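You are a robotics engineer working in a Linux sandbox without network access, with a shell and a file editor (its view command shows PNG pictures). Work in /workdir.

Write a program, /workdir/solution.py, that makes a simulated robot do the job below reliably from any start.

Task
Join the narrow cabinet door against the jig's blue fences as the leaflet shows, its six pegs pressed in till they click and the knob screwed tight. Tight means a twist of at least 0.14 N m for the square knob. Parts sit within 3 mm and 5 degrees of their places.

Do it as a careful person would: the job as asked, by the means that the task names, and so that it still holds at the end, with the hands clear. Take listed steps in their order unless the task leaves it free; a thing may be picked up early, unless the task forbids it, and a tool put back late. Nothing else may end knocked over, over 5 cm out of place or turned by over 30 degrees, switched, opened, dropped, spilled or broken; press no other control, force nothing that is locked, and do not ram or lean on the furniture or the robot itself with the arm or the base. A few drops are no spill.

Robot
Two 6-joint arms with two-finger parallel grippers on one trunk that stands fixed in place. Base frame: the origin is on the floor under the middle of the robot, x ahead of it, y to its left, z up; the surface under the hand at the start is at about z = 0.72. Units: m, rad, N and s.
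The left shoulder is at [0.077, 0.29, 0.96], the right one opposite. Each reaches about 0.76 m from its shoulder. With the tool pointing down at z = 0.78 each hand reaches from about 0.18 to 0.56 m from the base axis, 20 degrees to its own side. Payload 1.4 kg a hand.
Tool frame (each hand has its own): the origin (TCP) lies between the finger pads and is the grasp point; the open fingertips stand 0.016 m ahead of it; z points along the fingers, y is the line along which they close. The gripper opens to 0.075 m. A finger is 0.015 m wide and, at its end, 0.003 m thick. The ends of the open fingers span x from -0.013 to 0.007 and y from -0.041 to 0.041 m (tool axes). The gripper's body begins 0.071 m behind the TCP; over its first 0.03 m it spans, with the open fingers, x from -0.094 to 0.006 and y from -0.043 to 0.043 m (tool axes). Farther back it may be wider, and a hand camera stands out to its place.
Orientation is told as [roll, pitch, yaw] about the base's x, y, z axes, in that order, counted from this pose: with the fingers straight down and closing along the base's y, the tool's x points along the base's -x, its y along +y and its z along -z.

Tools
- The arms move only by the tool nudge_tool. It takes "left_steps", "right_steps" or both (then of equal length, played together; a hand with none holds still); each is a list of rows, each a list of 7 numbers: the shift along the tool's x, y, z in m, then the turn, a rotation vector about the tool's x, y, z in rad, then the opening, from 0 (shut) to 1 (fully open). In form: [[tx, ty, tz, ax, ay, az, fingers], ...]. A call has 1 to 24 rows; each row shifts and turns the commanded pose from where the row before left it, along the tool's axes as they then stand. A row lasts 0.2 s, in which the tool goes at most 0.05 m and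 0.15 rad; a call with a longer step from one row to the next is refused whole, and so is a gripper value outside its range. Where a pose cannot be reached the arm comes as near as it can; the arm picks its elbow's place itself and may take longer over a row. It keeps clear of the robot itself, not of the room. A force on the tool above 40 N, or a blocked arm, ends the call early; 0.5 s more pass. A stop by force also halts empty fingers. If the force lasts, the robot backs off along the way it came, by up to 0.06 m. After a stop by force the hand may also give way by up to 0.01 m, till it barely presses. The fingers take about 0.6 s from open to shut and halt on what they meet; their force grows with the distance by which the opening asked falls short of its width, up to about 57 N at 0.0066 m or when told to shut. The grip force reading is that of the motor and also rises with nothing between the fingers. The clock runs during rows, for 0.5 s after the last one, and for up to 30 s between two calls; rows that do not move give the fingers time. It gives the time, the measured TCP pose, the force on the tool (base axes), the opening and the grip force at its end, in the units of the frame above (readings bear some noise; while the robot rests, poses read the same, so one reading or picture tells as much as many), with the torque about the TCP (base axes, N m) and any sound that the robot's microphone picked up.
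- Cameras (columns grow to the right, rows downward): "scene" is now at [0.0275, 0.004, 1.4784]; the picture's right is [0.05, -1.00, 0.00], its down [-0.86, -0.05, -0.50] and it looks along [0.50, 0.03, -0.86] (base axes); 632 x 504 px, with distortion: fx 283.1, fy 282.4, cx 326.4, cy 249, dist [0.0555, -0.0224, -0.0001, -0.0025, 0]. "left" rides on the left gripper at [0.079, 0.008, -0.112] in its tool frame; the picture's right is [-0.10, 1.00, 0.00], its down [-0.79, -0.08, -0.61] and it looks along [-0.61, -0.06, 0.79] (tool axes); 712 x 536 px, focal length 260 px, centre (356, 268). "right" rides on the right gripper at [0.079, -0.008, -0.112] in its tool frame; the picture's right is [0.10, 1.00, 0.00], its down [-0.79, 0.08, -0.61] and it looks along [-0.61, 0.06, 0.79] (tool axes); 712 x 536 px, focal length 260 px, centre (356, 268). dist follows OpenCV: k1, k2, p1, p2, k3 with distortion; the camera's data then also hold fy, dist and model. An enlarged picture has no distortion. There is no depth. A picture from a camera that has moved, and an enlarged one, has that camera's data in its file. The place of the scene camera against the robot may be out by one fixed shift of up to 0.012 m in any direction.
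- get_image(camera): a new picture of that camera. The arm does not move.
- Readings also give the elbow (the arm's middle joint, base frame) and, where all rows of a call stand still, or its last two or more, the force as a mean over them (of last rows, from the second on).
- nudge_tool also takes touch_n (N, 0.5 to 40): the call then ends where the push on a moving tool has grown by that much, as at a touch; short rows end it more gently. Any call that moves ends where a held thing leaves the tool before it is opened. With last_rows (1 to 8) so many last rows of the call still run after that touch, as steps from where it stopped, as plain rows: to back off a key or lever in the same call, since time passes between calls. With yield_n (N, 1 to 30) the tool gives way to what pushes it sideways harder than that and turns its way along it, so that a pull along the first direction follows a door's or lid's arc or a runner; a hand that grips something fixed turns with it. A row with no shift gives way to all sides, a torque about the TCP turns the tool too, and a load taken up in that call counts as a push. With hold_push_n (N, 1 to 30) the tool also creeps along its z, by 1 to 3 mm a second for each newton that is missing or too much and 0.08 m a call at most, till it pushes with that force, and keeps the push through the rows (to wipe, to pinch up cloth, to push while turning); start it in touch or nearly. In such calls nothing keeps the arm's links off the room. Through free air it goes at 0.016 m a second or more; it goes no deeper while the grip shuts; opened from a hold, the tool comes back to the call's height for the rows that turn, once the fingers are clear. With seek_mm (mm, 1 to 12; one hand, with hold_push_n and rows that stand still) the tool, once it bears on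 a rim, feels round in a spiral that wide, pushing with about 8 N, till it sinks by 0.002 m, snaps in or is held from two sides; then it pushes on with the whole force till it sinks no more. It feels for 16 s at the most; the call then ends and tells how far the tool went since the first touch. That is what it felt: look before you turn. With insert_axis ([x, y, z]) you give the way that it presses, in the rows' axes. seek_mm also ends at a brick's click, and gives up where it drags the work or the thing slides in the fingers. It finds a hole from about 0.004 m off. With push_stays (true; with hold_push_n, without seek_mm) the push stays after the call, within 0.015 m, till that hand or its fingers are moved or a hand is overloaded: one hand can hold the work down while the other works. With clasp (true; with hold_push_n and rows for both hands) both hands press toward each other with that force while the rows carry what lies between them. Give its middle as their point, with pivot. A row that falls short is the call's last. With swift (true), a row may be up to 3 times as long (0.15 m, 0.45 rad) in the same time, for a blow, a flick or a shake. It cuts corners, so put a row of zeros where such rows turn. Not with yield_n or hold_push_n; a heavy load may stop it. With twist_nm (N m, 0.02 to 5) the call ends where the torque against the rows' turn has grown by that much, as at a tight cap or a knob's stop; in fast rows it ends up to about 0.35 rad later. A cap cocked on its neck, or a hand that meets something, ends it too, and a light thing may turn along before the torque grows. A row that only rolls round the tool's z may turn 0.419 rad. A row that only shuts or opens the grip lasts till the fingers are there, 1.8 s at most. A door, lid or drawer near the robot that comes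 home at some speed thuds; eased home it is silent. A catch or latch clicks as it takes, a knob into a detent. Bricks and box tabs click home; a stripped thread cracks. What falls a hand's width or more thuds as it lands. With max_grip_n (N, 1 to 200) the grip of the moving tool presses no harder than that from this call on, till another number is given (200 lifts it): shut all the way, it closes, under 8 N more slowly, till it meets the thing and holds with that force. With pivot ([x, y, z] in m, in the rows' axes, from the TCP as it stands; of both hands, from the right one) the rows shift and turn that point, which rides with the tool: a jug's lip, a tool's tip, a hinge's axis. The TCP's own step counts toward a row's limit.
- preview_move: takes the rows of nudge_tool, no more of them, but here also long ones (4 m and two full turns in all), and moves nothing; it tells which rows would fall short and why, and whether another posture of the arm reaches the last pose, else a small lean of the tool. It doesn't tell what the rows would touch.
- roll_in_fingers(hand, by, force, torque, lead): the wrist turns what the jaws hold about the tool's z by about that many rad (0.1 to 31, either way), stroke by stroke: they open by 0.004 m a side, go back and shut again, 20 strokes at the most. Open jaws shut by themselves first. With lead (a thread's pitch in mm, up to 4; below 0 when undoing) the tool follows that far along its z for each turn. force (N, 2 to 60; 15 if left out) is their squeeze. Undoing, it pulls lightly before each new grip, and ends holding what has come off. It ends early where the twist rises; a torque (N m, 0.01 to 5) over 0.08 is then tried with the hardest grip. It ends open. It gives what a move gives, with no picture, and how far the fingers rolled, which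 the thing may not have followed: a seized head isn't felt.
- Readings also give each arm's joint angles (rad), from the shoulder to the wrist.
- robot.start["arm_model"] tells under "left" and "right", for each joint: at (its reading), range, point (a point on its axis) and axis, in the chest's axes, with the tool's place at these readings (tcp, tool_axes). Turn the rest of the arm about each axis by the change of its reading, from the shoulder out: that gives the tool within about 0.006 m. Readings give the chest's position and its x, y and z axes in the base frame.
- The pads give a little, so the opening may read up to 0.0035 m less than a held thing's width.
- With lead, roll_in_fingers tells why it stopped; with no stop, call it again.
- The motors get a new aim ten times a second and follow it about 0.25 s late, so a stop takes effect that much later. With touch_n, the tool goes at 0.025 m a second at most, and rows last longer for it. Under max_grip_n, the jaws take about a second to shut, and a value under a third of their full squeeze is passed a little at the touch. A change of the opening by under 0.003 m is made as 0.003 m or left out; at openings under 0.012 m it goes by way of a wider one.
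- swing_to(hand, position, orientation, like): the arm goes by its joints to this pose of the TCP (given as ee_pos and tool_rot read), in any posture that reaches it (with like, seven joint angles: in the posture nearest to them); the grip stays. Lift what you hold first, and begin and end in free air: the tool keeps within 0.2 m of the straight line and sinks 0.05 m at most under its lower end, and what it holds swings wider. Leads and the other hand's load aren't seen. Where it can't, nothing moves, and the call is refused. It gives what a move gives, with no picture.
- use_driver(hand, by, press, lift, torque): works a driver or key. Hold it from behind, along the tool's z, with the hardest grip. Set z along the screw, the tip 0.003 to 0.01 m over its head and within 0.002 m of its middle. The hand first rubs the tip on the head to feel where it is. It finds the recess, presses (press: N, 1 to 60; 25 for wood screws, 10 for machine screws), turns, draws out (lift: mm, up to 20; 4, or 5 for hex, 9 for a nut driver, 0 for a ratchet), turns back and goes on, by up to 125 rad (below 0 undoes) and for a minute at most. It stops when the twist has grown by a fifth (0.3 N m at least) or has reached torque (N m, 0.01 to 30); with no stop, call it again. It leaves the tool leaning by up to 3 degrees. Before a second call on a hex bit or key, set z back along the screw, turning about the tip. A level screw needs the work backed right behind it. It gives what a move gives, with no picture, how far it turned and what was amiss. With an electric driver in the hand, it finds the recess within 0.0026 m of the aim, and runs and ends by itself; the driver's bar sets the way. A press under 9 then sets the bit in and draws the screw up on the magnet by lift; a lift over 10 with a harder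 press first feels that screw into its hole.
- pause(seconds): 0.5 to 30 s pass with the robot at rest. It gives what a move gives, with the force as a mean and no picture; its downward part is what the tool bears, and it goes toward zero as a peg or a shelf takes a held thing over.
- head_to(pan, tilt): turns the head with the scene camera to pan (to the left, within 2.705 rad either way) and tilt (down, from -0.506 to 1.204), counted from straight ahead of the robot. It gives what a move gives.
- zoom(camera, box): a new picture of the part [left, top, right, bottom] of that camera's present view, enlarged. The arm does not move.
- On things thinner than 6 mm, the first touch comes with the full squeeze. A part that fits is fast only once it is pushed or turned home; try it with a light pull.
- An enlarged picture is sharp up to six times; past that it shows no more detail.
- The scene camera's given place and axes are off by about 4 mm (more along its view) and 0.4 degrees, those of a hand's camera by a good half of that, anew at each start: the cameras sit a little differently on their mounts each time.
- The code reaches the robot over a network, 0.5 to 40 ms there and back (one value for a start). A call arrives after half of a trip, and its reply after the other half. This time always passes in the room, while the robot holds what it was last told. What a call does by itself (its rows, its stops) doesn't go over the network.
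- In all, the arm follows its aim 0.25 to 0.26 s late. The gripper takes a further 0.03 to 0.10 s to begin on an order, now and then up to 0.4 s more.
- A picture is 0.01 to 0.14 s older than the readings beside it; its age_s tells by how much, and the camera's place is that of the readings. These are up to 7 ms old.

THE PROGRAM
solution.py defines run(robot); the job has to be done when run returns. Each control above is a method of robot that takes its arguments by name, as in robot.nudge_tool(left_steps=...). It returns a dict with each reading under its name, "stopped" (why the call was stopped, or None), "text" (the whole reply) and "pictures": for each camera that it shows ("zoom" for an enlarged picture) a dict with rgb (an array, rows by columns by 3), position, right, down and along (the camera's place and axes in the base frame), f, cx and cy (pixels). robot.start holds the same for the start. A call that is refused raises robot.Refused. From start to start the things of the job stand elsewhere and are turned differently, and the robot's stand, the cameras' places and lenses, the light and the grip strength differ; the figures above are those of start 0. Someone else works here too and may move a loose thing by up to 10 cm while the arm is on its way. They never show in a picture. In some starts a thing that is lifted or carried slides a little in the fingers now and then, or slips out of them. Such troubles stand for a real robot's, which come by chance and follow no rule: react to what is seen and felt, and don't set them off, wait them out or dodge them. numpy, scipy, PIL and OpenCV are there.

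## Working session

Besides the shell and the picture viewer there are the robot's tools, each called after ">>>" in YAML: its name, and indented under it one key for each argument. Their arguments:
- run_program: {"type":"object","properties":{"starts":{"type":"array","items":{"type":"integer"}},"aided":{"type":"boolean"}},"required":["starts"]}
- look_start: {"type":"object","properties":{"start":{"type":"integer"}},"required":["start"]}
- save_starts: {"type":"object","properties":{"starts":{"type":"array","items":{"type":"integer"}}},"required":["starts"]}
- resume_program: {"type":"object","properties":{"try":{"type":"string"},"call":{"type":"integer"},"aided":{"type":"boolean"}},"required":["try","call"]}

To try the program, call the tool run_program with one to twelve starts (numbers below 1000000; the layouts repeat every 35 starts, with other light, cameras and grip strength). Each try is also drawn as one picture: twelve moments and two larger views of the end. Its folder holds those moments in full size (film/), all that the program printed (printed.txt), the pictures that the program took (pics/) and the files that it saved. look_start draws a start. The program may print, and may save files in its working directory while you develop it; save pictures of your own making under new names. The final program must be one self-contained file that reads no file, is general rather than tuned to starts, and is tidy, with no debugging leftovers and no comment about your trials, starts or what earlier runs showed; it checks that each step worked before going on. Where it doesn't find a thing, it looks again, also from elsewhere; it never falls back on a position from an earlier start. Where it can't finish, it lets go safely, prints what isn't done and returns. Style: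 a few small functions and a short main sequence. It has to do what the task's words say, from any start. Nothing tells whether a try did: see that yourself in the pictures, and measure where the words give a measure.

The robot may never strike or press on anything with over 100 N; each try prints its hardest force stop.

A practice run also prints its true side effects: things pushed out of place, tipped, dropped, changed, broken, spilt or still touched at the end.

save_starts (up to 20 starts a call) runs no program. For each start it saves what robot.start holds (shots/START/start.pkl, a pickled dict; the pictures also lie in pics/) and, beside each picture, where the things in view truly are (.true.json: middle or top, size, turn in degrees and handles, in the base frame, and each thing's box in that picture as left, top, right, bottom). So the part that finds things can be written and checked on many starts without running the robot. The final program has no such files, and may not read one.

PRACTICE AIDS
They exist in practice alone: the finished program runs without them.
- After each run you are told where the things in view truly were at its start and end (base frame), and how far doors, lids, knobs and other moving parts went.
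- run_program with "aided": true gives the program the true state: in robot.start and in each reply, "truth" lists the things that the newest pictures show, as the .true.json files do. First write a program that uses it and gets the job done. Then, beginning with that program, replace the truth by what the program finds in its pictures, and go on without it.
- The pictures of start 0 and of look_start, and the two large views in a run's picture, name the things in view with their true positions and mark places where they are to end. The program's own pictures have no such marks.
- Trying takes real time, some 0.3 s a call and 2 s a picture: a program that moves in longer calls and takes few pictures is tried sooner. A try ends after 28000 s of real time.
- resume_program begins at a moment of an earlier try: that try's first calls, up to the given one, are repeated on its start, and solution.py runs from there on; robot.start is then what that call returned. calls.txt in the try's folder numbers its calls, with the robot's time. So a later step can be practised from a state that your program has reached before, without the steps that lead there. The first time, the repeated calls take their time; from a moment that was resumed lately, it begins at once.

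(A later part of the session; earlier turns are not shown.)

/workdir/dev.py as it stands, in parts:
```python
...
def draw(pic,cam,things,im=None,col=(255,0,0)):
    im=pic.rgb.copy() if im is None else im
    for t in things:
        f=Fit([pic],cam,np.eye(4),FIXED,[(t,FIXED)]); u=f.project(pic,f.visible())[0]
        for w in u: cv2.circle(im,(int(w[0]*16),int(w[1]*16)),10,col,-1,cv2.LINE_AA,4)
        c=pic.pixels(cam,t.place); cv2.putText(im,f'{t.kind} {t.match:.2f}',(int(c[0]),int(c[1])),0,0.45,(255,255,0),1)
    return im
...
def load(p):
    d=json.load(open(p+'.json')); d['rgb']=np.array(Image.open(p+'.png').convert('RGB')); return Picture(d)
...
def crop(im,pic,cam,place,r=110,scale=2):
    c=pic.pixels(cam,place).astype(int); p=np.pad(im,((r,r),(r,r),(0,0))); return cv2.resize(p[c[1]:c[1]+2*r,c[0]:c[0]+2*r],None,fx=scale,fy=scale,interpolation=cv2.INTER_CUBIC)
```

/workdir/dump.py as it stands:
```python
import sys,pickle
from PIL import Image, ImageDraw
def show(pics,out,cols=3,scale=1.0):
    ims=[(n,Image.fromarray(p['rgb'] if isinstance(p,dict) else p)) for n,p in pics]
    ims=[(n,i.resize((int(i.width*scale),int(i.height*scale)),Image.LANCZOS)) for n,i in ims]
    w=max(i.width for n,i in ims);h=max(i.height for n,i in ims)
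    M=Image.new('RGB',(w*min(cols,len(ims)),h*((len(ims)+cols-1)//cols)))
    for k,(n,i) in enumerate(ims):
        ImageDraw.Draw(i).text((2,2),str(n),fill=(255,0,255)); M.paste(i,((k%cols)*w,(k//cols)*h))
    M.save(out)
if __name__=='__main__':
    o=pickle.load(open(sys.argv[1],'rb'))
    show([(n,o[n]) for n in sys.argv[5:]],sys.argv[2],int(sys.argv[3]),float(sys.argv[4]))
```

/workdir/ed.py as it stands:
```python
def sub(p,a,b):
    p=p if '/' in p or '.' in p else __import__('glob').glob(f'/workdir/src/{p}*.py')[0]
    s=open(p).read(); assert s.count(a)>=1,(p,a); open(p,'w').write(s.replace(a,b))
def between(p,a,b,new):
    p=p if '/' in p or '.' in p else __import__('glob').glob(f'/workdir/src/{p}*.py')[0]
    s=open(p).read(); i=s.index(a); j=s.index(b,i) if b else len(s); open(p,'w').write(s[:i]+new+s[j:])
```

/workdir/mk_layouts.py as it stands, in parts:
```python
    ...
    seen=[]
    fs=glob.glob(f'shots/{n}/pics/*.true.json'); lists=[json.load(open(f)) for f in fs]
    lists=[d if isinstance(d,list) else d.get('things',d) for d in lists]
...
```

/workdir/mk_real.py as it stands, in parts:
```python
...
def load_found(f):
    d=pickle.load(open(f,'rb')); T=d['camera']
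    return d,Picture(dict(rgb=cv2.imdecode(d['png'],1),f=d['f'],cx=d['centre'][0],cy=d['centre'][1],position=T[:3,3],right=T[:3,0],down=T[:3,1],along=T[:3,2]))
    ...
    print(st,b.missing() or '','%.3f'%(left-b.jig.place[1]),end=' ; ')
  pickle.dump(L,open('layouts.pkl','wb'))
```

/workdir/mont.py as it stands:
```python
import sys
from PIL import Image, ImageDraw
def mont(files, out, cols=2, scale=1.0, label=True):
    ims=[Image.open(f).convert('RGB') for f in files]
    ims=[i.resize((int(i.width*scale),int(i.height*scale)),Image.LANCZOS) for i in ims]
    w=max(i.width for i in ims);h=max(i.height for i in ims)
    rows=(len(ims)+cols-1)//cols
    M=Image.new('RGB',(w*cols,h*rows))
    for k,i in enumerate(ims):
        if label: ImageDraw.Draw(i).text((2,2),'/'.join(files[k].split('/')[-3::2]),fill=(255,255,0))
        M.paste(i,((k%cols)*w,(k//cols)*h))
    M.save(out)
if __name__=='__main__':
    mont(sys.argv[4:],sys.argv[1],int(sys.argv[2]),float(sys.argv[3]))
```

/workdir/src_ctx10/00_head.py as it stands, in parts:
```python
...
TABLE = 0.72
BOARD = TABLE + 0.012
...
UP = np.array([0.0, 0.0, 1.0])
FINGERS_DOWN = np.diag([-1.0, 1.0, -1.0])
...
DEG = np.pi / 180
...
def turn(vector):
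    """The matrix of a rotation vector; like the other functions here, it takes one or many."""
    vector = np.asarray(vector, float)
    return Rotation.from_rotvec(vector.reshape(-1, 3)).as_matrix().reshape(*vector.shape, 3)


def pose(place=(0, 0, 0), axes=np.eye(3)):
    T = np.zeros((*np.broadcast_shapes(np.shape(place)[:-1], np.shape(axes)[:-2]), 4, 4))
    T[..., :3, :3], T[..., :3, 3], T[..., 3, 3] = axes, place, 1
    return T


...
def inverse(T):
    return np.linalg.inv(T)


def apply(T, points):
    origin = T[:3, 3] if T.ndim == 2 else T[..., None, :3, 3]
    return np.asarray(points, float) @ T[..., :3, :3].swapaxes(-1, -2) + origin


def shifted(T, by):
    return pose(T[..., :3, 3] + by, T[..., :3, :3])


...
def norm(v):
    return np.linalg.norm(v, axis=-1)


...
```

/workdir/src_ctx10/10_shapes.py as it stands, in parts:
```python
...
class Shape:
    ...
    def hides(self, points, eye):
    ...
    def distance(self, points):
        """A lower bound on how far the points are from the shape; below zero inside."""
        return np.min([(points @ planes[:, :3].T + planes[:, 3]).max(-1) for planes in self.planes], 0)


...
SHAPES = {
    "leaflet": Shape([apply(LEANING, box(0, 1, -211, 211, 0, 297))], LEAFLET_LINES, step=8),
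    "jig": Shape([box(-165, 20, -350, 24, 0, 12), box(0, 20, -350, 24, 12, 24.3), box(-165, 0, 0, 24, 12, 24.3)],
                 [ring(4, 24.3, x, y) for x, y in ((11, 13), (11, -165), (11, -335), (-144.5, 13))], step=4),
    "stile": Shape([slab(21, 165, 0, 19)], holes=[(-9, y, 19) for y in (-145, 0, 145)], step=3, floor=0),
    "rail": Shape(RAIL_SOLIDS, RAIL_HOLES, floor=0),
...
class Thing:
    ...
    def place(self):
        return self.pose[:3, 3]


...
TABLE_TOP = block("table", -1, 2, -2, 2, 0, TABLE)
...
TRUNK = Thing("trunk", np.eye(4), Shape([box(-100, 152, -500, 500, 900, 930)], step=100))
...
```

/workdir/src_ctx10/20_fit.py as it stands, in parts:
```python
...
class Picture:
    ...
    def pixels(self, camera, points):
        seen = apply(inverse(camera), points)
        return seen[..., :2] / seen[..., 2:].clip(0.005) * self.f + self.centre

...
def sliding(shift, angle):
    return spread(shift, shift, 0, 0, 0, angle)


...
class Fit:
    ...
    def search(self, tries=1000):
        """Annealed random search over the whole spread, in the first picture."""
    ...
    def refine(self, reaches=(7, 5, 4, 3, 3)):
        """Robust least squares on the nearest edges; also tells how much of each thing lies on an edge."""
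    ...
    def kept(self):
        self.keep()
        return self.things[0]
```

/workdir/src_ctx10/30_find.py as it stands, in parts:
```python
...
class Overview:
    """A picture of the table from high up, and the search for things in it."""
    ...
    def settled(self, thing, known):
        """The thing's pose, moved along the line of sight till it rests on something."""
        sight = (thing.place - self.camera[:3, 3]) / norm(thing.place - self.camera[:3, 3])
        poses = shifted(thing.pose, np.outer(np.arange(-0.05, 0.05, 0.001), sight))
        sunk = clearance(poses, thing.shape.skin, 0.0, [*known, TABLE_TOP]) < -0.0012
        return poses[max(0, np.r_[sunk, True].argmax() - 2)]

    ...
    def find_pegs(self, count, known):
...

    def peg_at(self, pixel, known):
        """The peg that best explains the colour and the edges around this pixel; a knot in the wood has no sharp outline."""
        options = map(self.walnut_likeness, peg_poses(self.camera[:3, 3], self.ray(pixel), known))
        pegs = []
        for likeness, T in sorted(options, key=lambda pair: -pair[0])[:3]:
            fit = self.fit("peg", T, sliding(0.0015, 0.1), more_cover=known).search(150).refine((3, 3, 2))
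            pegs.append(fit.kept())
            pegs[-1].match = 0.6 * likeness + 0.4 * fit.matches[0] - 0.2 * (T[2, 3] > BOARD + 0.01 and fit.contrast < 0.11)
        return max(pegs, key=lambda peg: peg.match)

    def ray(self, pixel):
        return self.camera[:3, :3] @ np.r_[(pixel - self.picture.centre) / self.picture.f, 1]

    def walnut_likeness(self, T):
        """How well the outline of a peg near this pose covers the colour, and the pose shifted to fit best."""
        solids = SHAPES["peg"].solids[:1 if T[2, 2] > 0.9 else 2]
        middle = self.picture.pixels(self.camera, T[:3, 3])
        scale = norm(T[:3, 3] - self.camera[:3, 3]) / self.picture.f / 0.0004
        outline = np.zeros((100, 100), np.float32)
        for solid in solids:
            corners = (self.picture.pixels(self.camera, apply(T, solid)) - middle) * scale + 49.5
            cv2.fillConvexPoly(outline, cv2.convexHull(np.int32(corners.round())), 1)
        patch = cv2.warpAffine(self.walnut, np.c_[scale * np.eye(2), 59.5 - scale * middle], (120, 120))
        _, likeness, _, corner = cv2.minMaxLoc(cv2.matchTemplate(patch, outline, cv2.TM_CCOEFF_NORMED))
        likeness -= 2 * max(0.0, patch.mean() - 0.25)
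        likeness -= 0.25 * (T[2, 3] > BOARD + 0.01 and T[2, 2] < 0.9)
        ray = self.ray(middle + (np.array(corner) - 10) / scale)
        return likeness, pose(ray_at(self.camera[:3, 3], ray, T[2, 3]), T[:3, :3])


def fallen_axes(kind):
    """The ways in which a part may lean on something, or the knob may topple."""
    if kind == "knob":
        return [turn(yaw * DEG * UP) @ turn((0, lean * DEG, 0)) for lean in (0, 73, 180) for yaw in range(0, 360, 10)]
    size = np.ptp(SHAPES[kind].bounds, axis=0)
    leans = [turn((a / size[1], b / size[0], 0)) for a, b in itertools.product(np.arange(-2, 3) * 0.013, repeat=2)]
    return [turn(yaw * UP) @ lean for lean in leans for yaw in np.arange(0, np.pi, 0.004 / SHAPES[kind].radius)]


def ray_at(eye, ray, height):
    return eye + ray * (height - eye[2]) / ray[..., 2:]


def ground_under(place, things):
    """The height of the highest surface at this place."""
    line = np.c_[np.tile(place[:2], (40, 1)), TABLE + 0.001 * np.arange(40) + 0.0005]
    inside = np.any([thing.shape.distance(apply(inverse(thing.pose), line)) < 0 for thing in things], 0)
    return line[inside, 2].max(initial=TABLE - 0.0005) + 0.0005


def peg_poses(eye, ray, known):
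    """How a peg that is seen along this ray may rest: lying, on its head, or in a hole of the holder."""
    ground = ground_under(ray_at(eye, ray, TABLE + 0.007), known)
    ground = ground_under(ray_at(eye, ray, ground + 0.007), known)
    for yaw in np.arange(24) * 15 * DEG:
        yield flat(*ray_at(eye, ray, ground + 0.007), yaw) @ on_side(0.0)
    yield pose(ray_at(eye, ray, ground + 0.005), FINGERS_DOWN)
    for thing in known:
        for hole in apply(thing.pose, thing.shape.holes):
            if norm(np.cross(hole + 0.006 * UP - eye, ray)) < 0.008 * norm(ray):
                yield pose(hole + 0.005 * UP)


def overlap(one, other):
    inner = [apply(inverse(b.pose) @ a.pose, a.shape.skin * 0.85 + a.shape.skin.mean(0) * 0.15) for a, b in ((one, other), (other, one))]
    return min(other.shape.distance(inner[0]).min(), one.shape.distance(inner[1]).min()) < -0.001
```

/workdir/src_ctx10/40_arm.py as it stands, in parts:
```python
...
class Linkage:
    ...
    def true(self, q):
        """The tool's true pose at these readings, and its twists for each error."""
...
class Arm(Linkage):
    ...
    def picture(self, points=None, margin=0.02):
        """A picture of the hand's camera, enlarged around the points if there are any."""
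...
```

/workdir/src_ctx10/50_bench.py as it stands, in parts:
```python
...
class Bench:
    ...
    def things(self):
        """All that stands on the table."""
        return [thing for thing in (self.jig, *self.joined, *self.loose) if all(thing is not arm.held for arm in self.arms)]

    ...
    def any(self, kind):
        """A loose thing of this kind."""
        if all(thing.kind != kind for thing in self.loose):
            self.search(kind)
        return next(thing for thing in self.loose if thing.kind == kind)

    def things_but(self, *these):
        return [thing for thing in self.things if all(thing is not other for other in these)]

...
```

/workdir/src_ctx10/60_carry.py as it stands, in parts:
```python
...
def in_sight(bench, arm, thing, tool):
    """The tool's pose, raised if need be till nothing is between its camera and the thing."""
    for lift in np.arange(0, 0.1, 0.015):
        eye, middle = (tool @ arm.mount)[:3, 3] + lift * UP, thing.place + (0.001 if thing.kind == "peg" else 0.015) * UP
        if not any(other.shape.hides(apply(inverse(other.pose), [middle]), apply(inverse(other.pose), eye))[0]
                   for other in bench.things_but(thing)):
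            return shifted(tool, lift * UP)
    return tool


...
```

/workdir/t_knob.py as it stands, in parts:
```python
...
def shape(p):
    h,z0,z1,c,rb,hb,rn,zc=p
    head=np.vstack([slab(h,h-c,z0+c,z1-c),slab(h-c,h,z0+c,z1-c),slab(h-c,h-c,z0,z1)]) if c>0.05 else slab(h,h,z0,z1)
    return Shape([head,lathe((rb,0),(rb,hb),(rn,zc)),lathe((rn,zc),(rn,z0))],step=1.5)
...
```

```bash
cd /workdir && cat > t_pegs.py <<'E'
"""peg detection against truth on all head mosaics of first looks"""
from dev import *
from mk_real import load_found
def truth(n):
    out=[]
    for f in glob.glob(f'shots/{n}/pics/*.true.json'):
        d=json.load(open(f))
        for t in (d if isinstance(d,list) else d['things']):
            if 'peg' in t['name'] and 'holder' not in t['name'] and all(norm(np.subtract(t['centre'],o['centre']))>.004 for o in out): out.append(t)
    return out
L=pickle.load(open('layouts.pkl','rb')); cases=[]
for n in range(35):
    l=L[n]; T=l['camera']; pic=Picture(dict(rgb=cv2.imdecode(l['png'],1),f=l['f'],cx=l['centre'][0],cy=l['centre'][1],position=T[:3,3],right=T[:3,0],down=T[:3,1],along=T[:3,2]))
    cases.append((n,l,pic))
for f in sorted(glob.glob('runs/04[6-9]_*/found001.pkl')):
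    d,pic=load_found(f); cases.append((int(f.split('start')[1].split('/')[0]),d,pic))
part=int(sys.argv[1]); res=[]
for n,l,pic in cases[part::2]:
    jig=Thing('jig',l['jig']); known=[jig]+[Thing(*t) for t in l['loose'] if t[0]!='peg']
    v=Overview(pic,l['camera'],[Thing('leaflet',l['leaflet']),TRUNK],jig.place[1]+.232)
    t0=time.time(); pegs=v.find_pegs(8,known); tr=truth(n%35); s=''
    for p in pegs:
        t=min(tr,key=lambda t:norm(t['centre'][:2]-p.place[:2])); c=apply(p.pose,(0,0,-.006)); d=norm(t['centre'][:2]-c[:2])*1000
        tilt=np.arccos(p.pose[2,2])/DEG
        if d>22: s+=f' ?{p.match:.2f}@{p.place[:2].round(2)}'
        elif abs(tilt-t['tilt'])>20: s+=f' tilt{tilt:.0f}/{t["tilt"]}:{p.match:.2f}'
        res.append(p.match)
    if s or len(pegs)!=6: print(n,len(pegs),len(tr),'min %.2f'%min(p.match for p in pegs),s)
print('matches',np.percentile(res,[0,2,10,50]),f'{time.time()-t0:.1f}s')
E
export OMP_NUM_THREADS=1 OPENBLAS_NUM_THREADS=1; python t_pegs.py 0 & python t_pegs.py 1; wait
```

```text
7 6 5 min 0.82  ?0.90@[ 0.52 -0.45]
9 6 5 min 0.64  ?0.64@[ 0.58 -0.33]
13 6 6 min 0.77  tilt180/90:0.87
15 6 5 min 0.76  ?0.81@[ 0.68 -0.16]
33 6 3 min 0.83  ?0.90@[ 0.72 -0.2 ] ?0.88@[ 0.55 -0.27] ?0.83@[ 0.65 -0.19]
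109 6 5 min 0.81  ?0.85@[ 0.61 -0.22]
111 6 5 min 0.79  ?0.92@[ 0.63 -0.31]
matches [0.64 0.73 0.79 0.86] 1.7s/workdir/t_pegs.py:24: RuntimeWarning: invalid value encountered in arccos
  tilt=np.arccos(p.pose[2,2])/DEG
/workdir/t_pegs.py:24: RuntimeWarning: invalid value encountered in arccos
  tilt=np.arccos(p.pose[2,2])/DEG
```

```bash
cd /workdir && sed -i 's/tilt=np.arccos(p.pose\[2,2\])/tilt=np.arccos(p.pose[2,2].clip(-1,1))/' t_pegs.py && cat > par.sh <<'E'
export OMP_NUM_THREADS=1 OPENBLAS_NUM_THREADS=1
python $1 0 > /tmp/p0.txt 2>&1 &
python $1 1 > /tmp/p1.txt 2>&1
wait; cat /tmp/p0.txt /tmp/p1.txt
E
chmod +x par.sh; ./par.sh t_pegs.py
```

```text
7 6 5 min 0.82  ?0.90@[ 0.52 -0.45]
9 6 5 min 0.64  ?0.64@[ 0.58 -0.33]
13 6 6 min 0.77  tilt180/90:0.87
15 6 5 min 0.76  ?0.81@[ 0.68 -0.16]
33 6 3 min 0.83  ?0.90@[ 0.72 -0.2 ] ?0.88@[ 0.55 -0.27] ?0.83@[ 0.65 -0.19]
109 6 5 min 0.81  ?0.85@[ 0.61 -0.22]
111 6 5 min 0.79  ?0.92@[ 0.63 -0.31]
matches [0.64 0.73 0.79 0.86] 1.7s./par.sh: line 4: 13902 Killed                     python $1 0 > /tmp/p0.txt 2>&1
```

```bash
cd /workdir && free -m | head -2; python - <<'E'
exec(open('ed.py').read())
between('./t_pegs.py',"L=pickle.load","    jig=Thing",'''L=pickle.load(open('layouts.pkl','rb'))
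def case(n):
    if isinstance(n,str): return (int(n.split('start')[1].split('/')[0]),*load_found(n))
    l=L[n]; T=l['camera']; return n,l,Picture(dict(rgb=cv2.imdecode(l['png'],1),f=l['f'],cx=l['centre'][0],cy=l['centre'][1],position=T[:3,3],right=T[:3,0],down=T[:3,1],along=T[:3,2]))
cases=list(range(35))+sorted(glob.glob('runs/04[6-9]_*/found001.pkl'))
part=int(sys.argv[1]); res=[]
for n,l,pic in map(case,cases[part::2]):
''')
E
./par.sh t_pegs.py
```

```text
               total        used        free      shared  buff/cache   available
Mem:            3984         335        3668          13         203        3649
4 6 5 min 0.78  ?0.88@[ 0.61 -0.23]
6 6 5 min 0.82  ?0.89@[ 0.63 -0.31]
18 7 6 min 0.64  ?0.64@[ 0.27 -0.61]
24 6 5 min 0.82  ?0.82@[ 0.67 -0.31]
112 6 5 min 0.84  ?0.92@[ 0.52 -0.46]
114 6 5 min 0.68  ?0.68@[ 0.58 -0.32]
matches [0.64 0.74 0.79 0.85] 1.5s
7 6 5 min 0.82  ?0.90@[ 0.52 -0.45]
9 6 5 min 0.64  ?0.64@[ 0.58 -0.33]
13 6 6 min 0.77  tilt180/90:0.87
15 6 5 min 0.76  ?0.81@[ 0.68 -0.16]
33 6 3 min 0.83  ?0.90@[ 0.72 -0.2 ] ?0.88@[ 0.55 -0.27] ?0.83@[ 0.65 -0.19]
109 6 5 min 0.81  ?0.85@[ 0.61 -0.22]
111 6 5 min 0.79  ?0.92@[ 0.63 -0.31]
matches [0.64 0.73 0.79 0.86] 1.5s
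```

```bash
cd /workdir && python - <<'E'
exec(open('ed.py').read())
between('30','    def peg_at(self, pixel, known):','def fallen_axes','''    def peg_at(self, pixel, known):
        """The peg that best explains the colour and the edges around this pixel; a knot in the wood has no sharp outline."""
        options = [option for place, ways in peg_poses(self.camera[:3, 3], self.ray(pixel), known)
                   for option in self.walnut_likeness(place, ways, known)]
        pegs = []
        for likeness, T in sorted(options, key=lambda pair: -pair[0])[:3]:
            peg, root = Thing("peg", T), sliding(0.0015, 0.1)
            if in_valley(peg.place, known):
                T, root = self.settled(peg, known), np.c_[root, np.r_[0, 0, 0, 0.2 * T[:3, 1]]]
            fit = self.fit("peg", T, root, more_cover=known).search(150).refine((3, 3, 2))
            pegs.append(fit.kept())
            pegs[-1].match = 0.6 * likeness + 0.4 * fit.matches[0] - 0.2 * (T[2, 3] > BOARD + 0.01 and fit.contrast < 0.11)
        return max(pegs, key=lambda peg: peg.match)

    def ray(self, pixels):
        return (pixels - self.picture.centre) / self.picture.f @ self.camera[:3, :2].T + self.camera[:3, 2]

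    def walnut_likeness(self, place, ways, known):
        """For each way in which a peg may be turned: how well its outline near this place covers the colour, and its pose."""
        eye, middle = self.camera[:3, 3], self.picture.pixels(self.camera, place)
        scale = norm(place - eye) / self.picture.f / 0.0004
        grid = ray_at(eye, self.ray(middle + (np.indices((40, 40))[::-1].reshape(2, -1).T * 3 - 58.5) / scale), place[2])
        shown = np.float32(cv2.resize(np.uint8(~hidden(grid, eye, known)).reshape(40, 40), (120, 120)))
        patch = cv2.warpAffine(self.walnut, np.c_[scale * np.eye(2), 59.5 - scale * middle], (120, 120)) * shown
        count = shown.sum() + 1
        centred = patch - shown * patch.sum() / count
        for axes, unlikely in ways:
            outline = np.zeros((100, 100), np.float32)
            for solid in SHAPES["peg"].solids[:1 if axes[2, 2] > 0.9 else 2]:
                corners = (self.picture.pixels(self.camera, place + solid @ axes.T) - middle) * scale + 49.5
                cv2.fillConvexPoly(outline, cv2.convexHull(np.int32(corners.round())), 1)
            area = cv2.matchTemplate(shown, outline, cv2.TM_CCORR).clip(0.4 * outline.sum())
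            scores = cv2.matchTemplate(centred, outline, cv2.TM_CCORR) / np.sqrt(area * (1 - area / count).clip(0.5))
            _, best, _, corner = cv2.minMaxLoc(scores / (norm(centred.ravel()) + 1e-6))
            yield (best - unlikely - 2 * max(0.0, patch.mean() - 0.2),
                   pose(ray_at(eye, self.ray(middle + (np.array(corner) - 10) / scale), place[2]), axes))


''')
between('30','def peg_poses','def overlap','''def hidden(points, eye, things):
    """Which of the points lie behind one of the things."""
    result = np.zeros(len(points), bool)
    for thing in things:
        if norm(thing.place - np.mean(points, 0)) < thing.shape.radius + 0.1:
            result |= thing.shape.hides(apply(inverse(thing.pose), points), apply(inverse(thing.pose), eye))
    return result


def in_valley(place, known):
    """Whether the place is over a panel, round whose raised field a peg may come to rest in any way."""
    return any((np.abs(apply(inverse(thing.pose), place)[:2]) < (0.024, 0.053)).all() for thing in known if thing.kind == "panel")


def peg_poses(eye, ray, known):
    """Where a peg that is seen along this ray may rest, in which ways it may be turned there, and how unlikely each is."""
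    ground = ground_under(ray_at(eye, ray, TABLE + 0.007), known)
    ground = ground_under(ray_at(eye, ray, ground + 0.007), known)
    place, holders = ray_at(eye, ray, ground + 0.007), [thing for thing in known if thing.kind == "holder"]
    unlikely = 0.25 * (ground_under(place, holders) > BOARD)
    angles = (90, 65, 120, 150) if in_valley(place, known) else (90,)
    yield place, [(turn(yaw * DEG * UP) @ turn((0, -angle * DEG, 0)), unlikely) for angle in angles for yaw in range(0, 360, 15)]
    yield ray_at(eye, ray, ground + 0.005), [(FINGERS_DOWN, unlikely)]
    for thing in known:
        for hole in apply(thing.pose, thing.shape.holes):
            if norm(np.cross(hole + 0.006 * UP - eye, ray)) < 0.008 * norm(ray):
                yield hole + 0.005 * UP, [(np.eye(3), 0.0)]


''')
sub('30','''    inside = np.any([thing.shape.distance(apply(inverse(thing.pose), line)) < 0 for thing in things], 0)
''','''    inside = np.any([thing.shape.distance(apply(inverse(thing.pose), line)) < 0 for thing in [*things, TABLE_TOP]], 0)
''')
between('60','''        if not any(other.shape.hides''','''            return shifted(tool, lift''','''        if not hidden(middle[None], eye, bench.things_but(thing))[0]:
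''')
E
./par.sh t_pegs.py
```

```text
4 6 5 min 0.80  ?0.89@[ 0.61 -0.23]
6 6 5 min 0.81  ?0.89@[ 0.63 -0.31]
24 6 5 min 0.80  ?0.82@[ 0.67 -0.31]
112 6 5 min 0.84  ?0.92@[ 0.52 -0.46]
114 6 5 min 0.84  ?0.86@[ 0.58 -0.32]
matches [0.68 0.75 0.8  0.85] 1.9s
7 6 5 min 0.82  ?0.91@[ 0.52 -0.45]
9 6 5 min 0.82  ?0.92@[ 0.58 -0.33]
13 6 6 min 0.78  tilt180/90:0.87
15 6 5 min 0.77  ?0.82@[ 0.68 -0.16]
33 6 3 min 0.84  ?0.90@[ 0.72 -0.2 ] ?0.88@[ 0.55 -0.27] ?0.84@[ 0.65 -0.19]
109 6 5 min 0.81  ?0.85@[ 0.61 -0.22]
111 6 5 min 0.81  ?0.93@[ 0.63 -0.31]
matches [0.72 0.75 0.8  0.86] 2.0s
```

```bash
cd /workdir && cat > t_pegs2.py <<'E'
from dev import *
from mk_real import load_found
fs=[f for f in sorted(glob.glob('runs/04[4-9]_*/found*.pkl')) if 'found001' not in f]
ims=[]
for f in fs[int(sys.argv[1])::2]:
    l,pic=load_found(f)
    if abs(l['camera'][2,3]-1.48)>.05: continue
    jig=Thing('jig',l['jig']); known=[jig]+[Thing(*t) for t in l['loose'] if t[0]!='peg']+[Thing(*t) for t in l['joined']]
    v=Overview(pic,l['camera'],[Thing('leaflet',l['leaflet']),TRUNK],jig.place[1]+.232)
    pegs=v.find_pegs(8,known); want=6-sum(t.kind=='peg' for t in known); old=[T[:3,3] for k,T in l['loose'] if k=='peg']
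    new=[p for p in pegs if all(norm(p.place-o)>.008 for o in old)]
    if len(pegs)!=want or new:
        print(f[5:],len(pegs),want,[(p.place.round(3),round(float(p.match),2),round(np.arccos(p.pose[2,2].clip(-1,1))/DEG)) for p in new])
        for p in new[:1]: ims.append(crop(draw(pic,l['camera'],[Thing('peg',p.pose)]),pic,l['camera'],p.place,30,5))
if ims: cv2.imwrite(f'/tmp/n{sys.argv[1]}.png',np.hstack(ims[:5])[...,::-1])
E
rm -f /tmp/n[01].png; ./par.sh t_pegs2.py
```

```text
046_start105/found187.pkl 6 1 [(array([ 0.58, -0.03,  0.77]), 0.77, 90), (array([0.52, 0.11, 0.77]), 0.77, 180), (array([ 0.52, -0.03,  0.77]), 0.75, 180), (array([0.58, 0.11, 0.77]), 0.75, 180), (array([0.58, 0.25, 0.77]), 0.73, 90)]
046_start105/found245.pkl 6 1 [(array([0.52, 0.11, 0.77]), 0.79, 180), (array([ 0.58, -0.03,  0.77]), 0.77, 90), (array([0.58, 0.25, 0.77]), 0.76, 90), (array([0.58, 0.11, 0.77]), 0.74, 180), (array([ 0.52, -0.03,  0.77]), 0.73, 90)]
046_start106/found115.pkl 6 4 [(array([ 0.53, -0.04,  0.77]), 0.76, 90), (array([ 0.46, -0.04,  0.77]), 0.74, 90)]
046_start106/found165.pkl 5 1 [(array([0.5 , 0.08, 0.76]), 0.87, 116), (array([0.53, 0.11, 0.77]), 0.78, 90), (array([ 0.53, -0.04,  0.77]), 0.76, 90), (array([ 0.46, -0.04,  0.77]), 0.75, 90), (array([0.53, 0.25, 0.77]), 0.74, 180)]
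046_start106/found170.pkl 5 1 [(array([0.5 , 0.08, 0.76]), 0.89, 120), (array([0.53, 0.11, 0.77]), 0.77, 90), (array([ 0.46, -0.04,  0.77]), 0.76, 90), (array([ 0.53, -0.04,  0.77]), 0.75, 90), (array([0.53, 0.25, 0.77]), 0.73, 90)]
046_start106/found175.pkl 5 1 [(array([0.5 , 0.08, 0.76]), 0.9, 120), (array([0.53, 0.11, 0.77]), 0.77, 90), (array([ 0.53, -0.04,  0.77]), 0.76, 90), (array([ 0.46, -0.03,  0.77]), 0.73, 90), (array([0.53, 0.25, 0.77]), 0.72, 90)]
046_start108/found158.pkl 6 4 [(array([ 0.48, -0.09,  0.77]), 0.73, 90), (array([ 0.41, -0.08,  0.77]), 0.72, 180)]
046_start110/found211.pkl 3 0 [(array([ 0.48, -0.13,  0.77]), 0.81, 90), (array([ 0.41, -0.13,  0.77]), 0.72, 90), (array([0.48, 0.01, 0.77]), 0.7, 90)]
046_start111/found250.pkl 5 0 [(array([0.57, 0.21, 0.77]), 0.78, 180), (array([0.57, 0.07, 0.77]), 0.78, 180), (array([0.51, 0.07, 0.77]), 0.77, 180), (array([0.51, 0.21, 0.77]), 0.75, 180), (array([ 0.58, -0.08,  0.77]), 0.72, 180)]
046_start114/found021.pkl 6 6 [(array([ 0.58, -0.32,  0.73]), 0.87, 90)]
046_start114/found189.pkl 5 1 [(array([0.54, 0.11, 0.77]), 0.74, 180), (array([ 0.47, -0.03,  0.77]), 0.72, 90), (array([ 0.54, -0.03,  0.77]), 0.72, 90), (array([ 0.54, -0.18,  0.77]), 0.72, 90)]
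045_start34/found024.pkl 5 6 []
046_start105/found131.pkl 6 3 [(array([0.58, 0.11, 0.77]), 0.78, 180), (array([ 0.58, -0.03,  0.77]), 0.76, 180), (array([ 0.51, -0.03,  0.77]), 0.75, 180)]
046_start105/found193.pkl 6 1 [(array([0.52, 0.11, 0.77]), 0.77, 180), (array([ 0.58, -0.03,  0.77]), 0.76, 90), (array([ 0.51, -0.03,  0.77]), 0.75, 90), (array([0.58, 0.25, 0.77]), 0.75, 90), (array([0.58, 0.11, 0.77]), 0.74, 180)]
046_start105/found234.pkl 6 1 [(array([0.52, 0.11, 0.77]), 0.77, 180), (array([ 0.58, -0.03,  0.77]), 0.77, 90), (array([0.58, 0.11, 0.77]), 0.76, 180), (array([ 0.52, -0.03,  0.77]), 0.74, 90), (array([0.58, 0.25, 0.77]), 0.73, 90)]
046_start105/found256.pkl 6 1 [(array([ 0.58, -0.03,  0.77]), 0.77, 90), (array([0.58, 0.11, 0.77]), 0.77, 180), (array([0.52, 0.11, 0.77]), 0.75, 90), (array([ 0.52, -0.03,  0.77]), 0.74, 180), (array([0.58, 0.25, 0.77]), 0.74, 90)]
046_start106/found125.pkl 6 3 [(array([0.5 , 0.08, 0.76]), 0.89, 120), (array([0.53, 0.11, 0.77]), 0.78, 90), (array([ 0.53, -0.04,  0.77]), 0.77, 90), (array([ 0.46, -0.04,  0.77]), 0.76, 90)]
046_start106/found167.pkl 5 1 [(array([0.5 , 0.08, 0.76]), 0.87, 117), (array([0.53, 0.11, 0.77]), 0.78, 90), (array([ 0.46, -0.04,  0.77]), 0.76, 90), (array([ 0.53, -0.04,  0.77]), 0.74, 90), (array([0.53, 0.25, 0.77]), 0.72, 180)]
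046_start106/found172.pkl 5 1 [(array([0.5 , 0.08, 0.76]), 0.86, 117), (array([ 0.53, -0.04,  0.77]), 0.78, 90), (array([0.53, 0.11, 0.77]), 0.78, 90), (array([ 0.46, -0.04,  0.77]), 0.77, 90), (array([0.53, 0.25, 0.77]), 0.72, 180)]
046_start108/found153.pkl 5 4 [(array([ 0.48, -0.09,  0.77]), 0.73, 180)]
046_start109/found126.pkl 6 4 [(array([ 0.54, -0.03,  0.77]), 0.77, 90), (array([ 0.47, -0.03,  0.77]), 0.73, 90)]
046_start110/found192.pkl 3 0 [(array([ 0.48, -0.13,  0.77]), 0.9, 90), (array([0.48, 0.01, 0.77]), 0.77, 90), (array([ 0.41, -0.13,  0.77]), 0.71, 90)]
046_start111/found223.pkl 6 1 [(array([0.57, 0.21, 0.77]), 0.8, 180), (array([0.57, 0.07, 0.77]), 0.78, 180), (array([0.51, 0.07, 0.77]), 0.77, 180), (array([ 0.57, -0.08,  0.77]), 0.72, 90), (array([ 0.51, -0.08,  0.77]), 0.69, 180)]
046_start113/found127.pkl 6 4 [(array([ 0.54, -0.04,  0.77]), 0.79, 90), (array([ 0.47, -0.04,  0.77]), 0.75, 90)]
046_start114/found166.pkl 5 2 [(array([ 0.54, -0.03,  0.77]), 0.75, 90), (array([ 0.47, -0.03,  0.77]), 0.72, 90), (array([ 0.54, -0.18,  0.77]), 0.71, 90)]
046_start114/found193.pkl 5 1 [(array([ 0.47, -0.03,  0.77]), 0.75, 90), (array([0.54, 0.11, 0.77]), 0.74, 180), (array([ 0.47, -0.17,  0.77]), 0.73, 90), (array([ 0.54, -0.18,  0.77]), 0.72, 90)]
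```

```bash
cd /workdir && python - <<'E'
exec(open('ed.py').read())
sub('30','''    ground = ground_under(ray_at(eye, ray, TABLE + 0.007), known)
''','''    known = [thing for thing in known if thing.kind != "peg"]
    ground = ground_under(ray_at(eye, ray, TABLE + 0.007), known)
''')
E
rm -f /tmp/n[01].png; ./par.sh t_pegs2.py; python mont.py /tmp/m.jpg 1 1 /tmp/n0.png /tmp/n1.png
```

```text
046_start106/found165.pkl 1 1 [(array([0.5 , 0.08, 0.76]), 0.87, 117)]
046_start106/found170.pkl 1 1 [(array([0.5 , 0.08, 0.76]), 0.89, 120)]
046_start106/found175.pkl 1 1 [(array([0.5 , 0.08, 0.76]), 0.9, 121)]
046_start114/found021.pkl 6 6 [(array([ 0.58, -0.32,  0.73]), 0.85, 90)]
045_start34/found024.pkl 5 6 []
046_start106/found125.pkl 3 3 [(array([0.5 , 0.08, 0.76]), 0.89, 120)]
046_start106/found167.pkl 1 1 [(array([0.5 , 0.08, 0.76]), 0.88, 121)]
046_start106/found172.pkl 1 1 [(array([0.5 , 0.08, 0.76]), 0.86, 116)]
```

```bash
cd /workdir && python - <<'E'
from dev import *
from mk_real import load_found
l,pic=load_found('runs/045_start34/found024.pkl'); l0,pic0=load_found('runs/045_start34/found001.pkl')
print([(T[:3,3].round(3)) for k,T in l['loose'] if k=='peg']); print([(T[:3,3].round(3)) for k,T in l0['loose'] if k=='peg'],[(k,T[:3,3].round(3)) for k,T in l['lost']])
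im=draw(pic,l['camera'],[Thing(*t) for t in l['loose'] if t[0]=='peg'])
a=cv2.imread('/tmp/n0.png'); b=im[50:500,900:1800,::-1]
cv2.imwrite('/tmp/m.png',np.vstack([np.pad(a,((0,0),(0,max(0,1200-a.shape[1])),(0,0)))[:,:1200],np.pad(b,((0,0),(0,300),(0,0)))]))
E
```

```text
[array([ 0.38, -0.15,  0.73]), array([ 0.49, -0.19,  0.73]), array([ 0.47, -0.29,  0.73]), array([ 0.61, -0.34,  0.73]), array([ 0.64, -0.22,  0.73])]
[array([ 0.49, -0.19,  0.73]), array([ 0.73, -0.19,  0.73]), array([ 0.38, -0.15,  0.73]), array([ 0.47, -0.29,  0.73]), array([ 0.61, -0.34,  0.73]), array([ 0.64, -0.22,  0.73])] [('peg', array([ 0.49, -0.19,  0.73])), ('peg', array([ 0.73, -0.22,  0.75])), ('peg', array([ 0.38, -0.15,  0.73])), ('peg', array([ 0.47, -0.29,  0.73])), ('peg', array([ 0.61, -0.34,  0.73])), ('peg', array([ 0.64, -0.22,  0.73]))]
```

View /tmp/m.png

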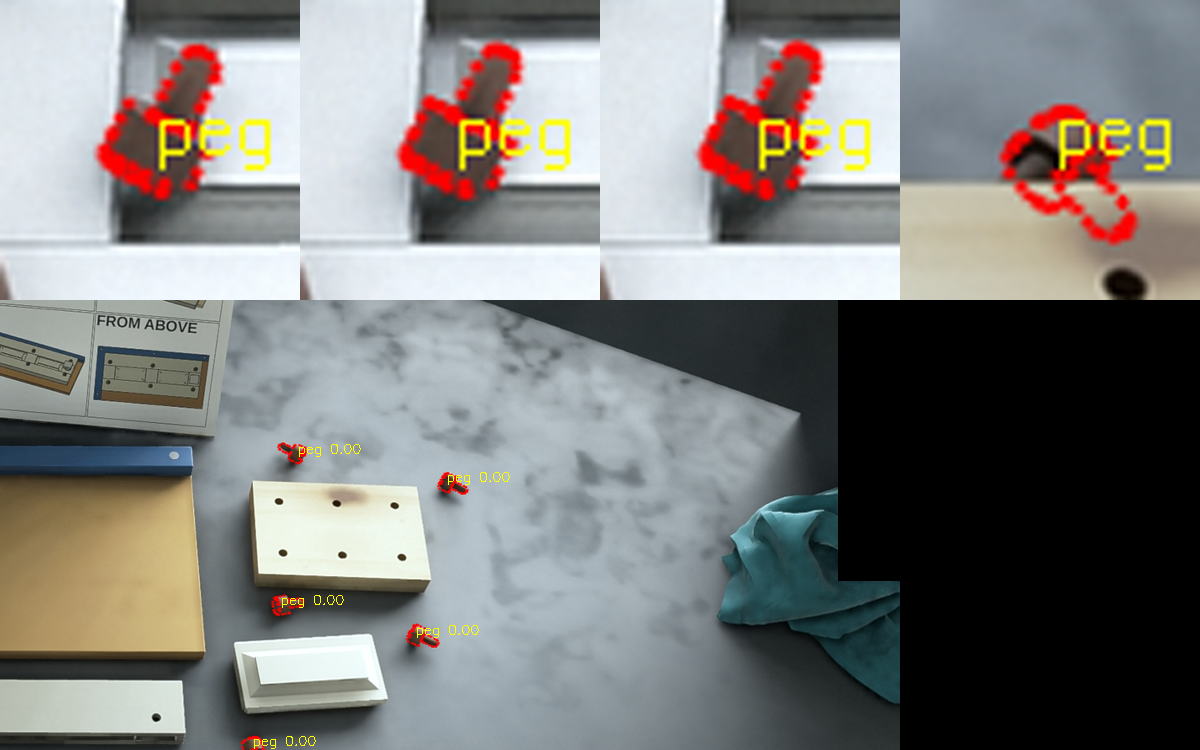

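```bash
cd /workdir && grep -v "press\|shift" runs/045_start34/log.txt | sed -E 's/ +/ /g' | cut -c1-160 | sed -n 8,60p; python - <<'E'
import cv2
im=cv2.imread('runs/045_start34/o024_found.jpg'); cv2.imwrite('/tmp/a.jpg',cv2.resize(im,None,fx=.7,fy=.7))
E
```

```text
[24] o6 look right 0.90 arm [-5.8 -7.2 -4.9 -2.4 1.6 0.9]
[26] o7 look right 0.94 arm [ 2.7 -1.7 0.6 -0.2 -0. -0.2]
[28] o8 look right 0.83 arm [ 2.6 0.9 -0.3 -0.1 0.3 0.1]
[30] o9 look right 0.91 arm [ 1.6 0.2 0.7 0.3 -0.2 -0.1]
[33] o10 look right 0.70 arm [-0.9 0.8 0.8 -0. 0.2 -0. ]
[33] o11 peg 0.86 [ 0.8 0.2 0. 0. 0. 12.5]
[48] dragging [-2.93 -5.04 0. ] 4.458 [1.9 1.5 4.7]
[49] dragging [-2.58 -3.17 0. ] 2.905 [3. 2.8 5. ]
[50] dragging [-1.67 -0.44 0. ] 2.157 [3.5 3.3 5.4]
[51] drawn right peg True [ -7. -12.12 0. ] 52 [-1.9 -0.62 1.14] [ 0. -0.7 1. ]
[53] o12 look right 0.61 arm [-1. 2.9 -0.2 0.2 0.3 -0.1]
[53] o13 peg 0.88 [ 2.1 -11.6 0. 0. 0. 12.2]
[55] o14 look right 0.81 arm [ 0.7 -0.2 1. -0. -0.1 -0. ]
[55] o15 peg 0.87 [-0.5 1. 0. 0. 0. 0.1]
[75] dragging [-1.64 -3.65 0. ] 5.514 [-1.3 -0.2 4.4]
[76] dragging [-1.49 -2.27 0. ] 4.346 [2.9 2. 6. ]
[77] drawn right peg True [ -0. -14. 0.] 52 [-1.85 -2.94 3.34] [-1.6 -0.5 2.7]
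[79] o16 look right 0.60 arm [-0.7 1.2 -0.6 0.1 0.1 -0. ]
[79] o17 peg 0.86 [-1.6 -5.5 0. 0. -0. -0.2]
[79] plan peg right 128.985 4.430
[81] o18 look right 0.76 arm [-2.1 0.2 -1. 0. 0. -0.1]
[81] o19 peg 0.83 [0.4 0.4 0. 0. 0. 0.8]
[100] o20 look right 0.74 arm [-2.6 -0.2 1.1 0. -0.1 -0. ] peg 0.79 [0.5 0.2 0.3]
[107] grasp right peg [ 0.73 -0.22 0.73] tilt 45 miss [ 0.3 0.1 -0.2 0. -0.2 -0.2] [ 0.7 0.3 -0.1]
[110] o21 hold peg 0.71 w12.5 [-2.3 -0.1 -1.4 0.1 -0.2 0.1]
[112] o22 hold peg 0.74 w12.5 [-0. -0. -0. 0.1 -0.2 0.1]
[113] o23 look right 0.84 arm [-3.5 -0.7 -2.3 0. -0. -0. ]
[114] > stopped in row 4 (right hand): the force on the tool changed by as much as was asked; the commanded pose now lies on the row's line, as far along as the
[115] TROUBLE lower < put_down < fetch < run Trouble('the hand met something on its way down')
[123] o24 found, missing ['peg'] [('panel', 0.8, 0), ('rail', 0.83, 0), ('rail', 0.81, 0), ('panel', 0.76, 0), ('knob', 0.76, 0)]
[123] plan peg right 3.414 3.143
[124] > heard: thud, thud
[126] o25 look right 0.79 arm [ 1.2 2.1 0.4 -0.2 0.1 -0. ]
[126] o26 peg 0.90 [ -0.8 -0. 0. 0. -0. -13.2]
[133] o27 look right 0.82 arm [ 1.4 0.7 0.5 -0.1 0.1 -0.1] peg 0.85 [-0.2 0.4 1.1]
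[148] grasp right peg [ 0.64 -0.22 0.73] tilt 50 miss [-0.6 0.1 -0.6 -0.2 1.2 -1.1] [-3.6 -1. 1.7]
[151] o28 hold peg 0.91 w12.8 [-1.3 0. -0.8 -0.1 1. -0.1]
[151] GOT right 0.013
```

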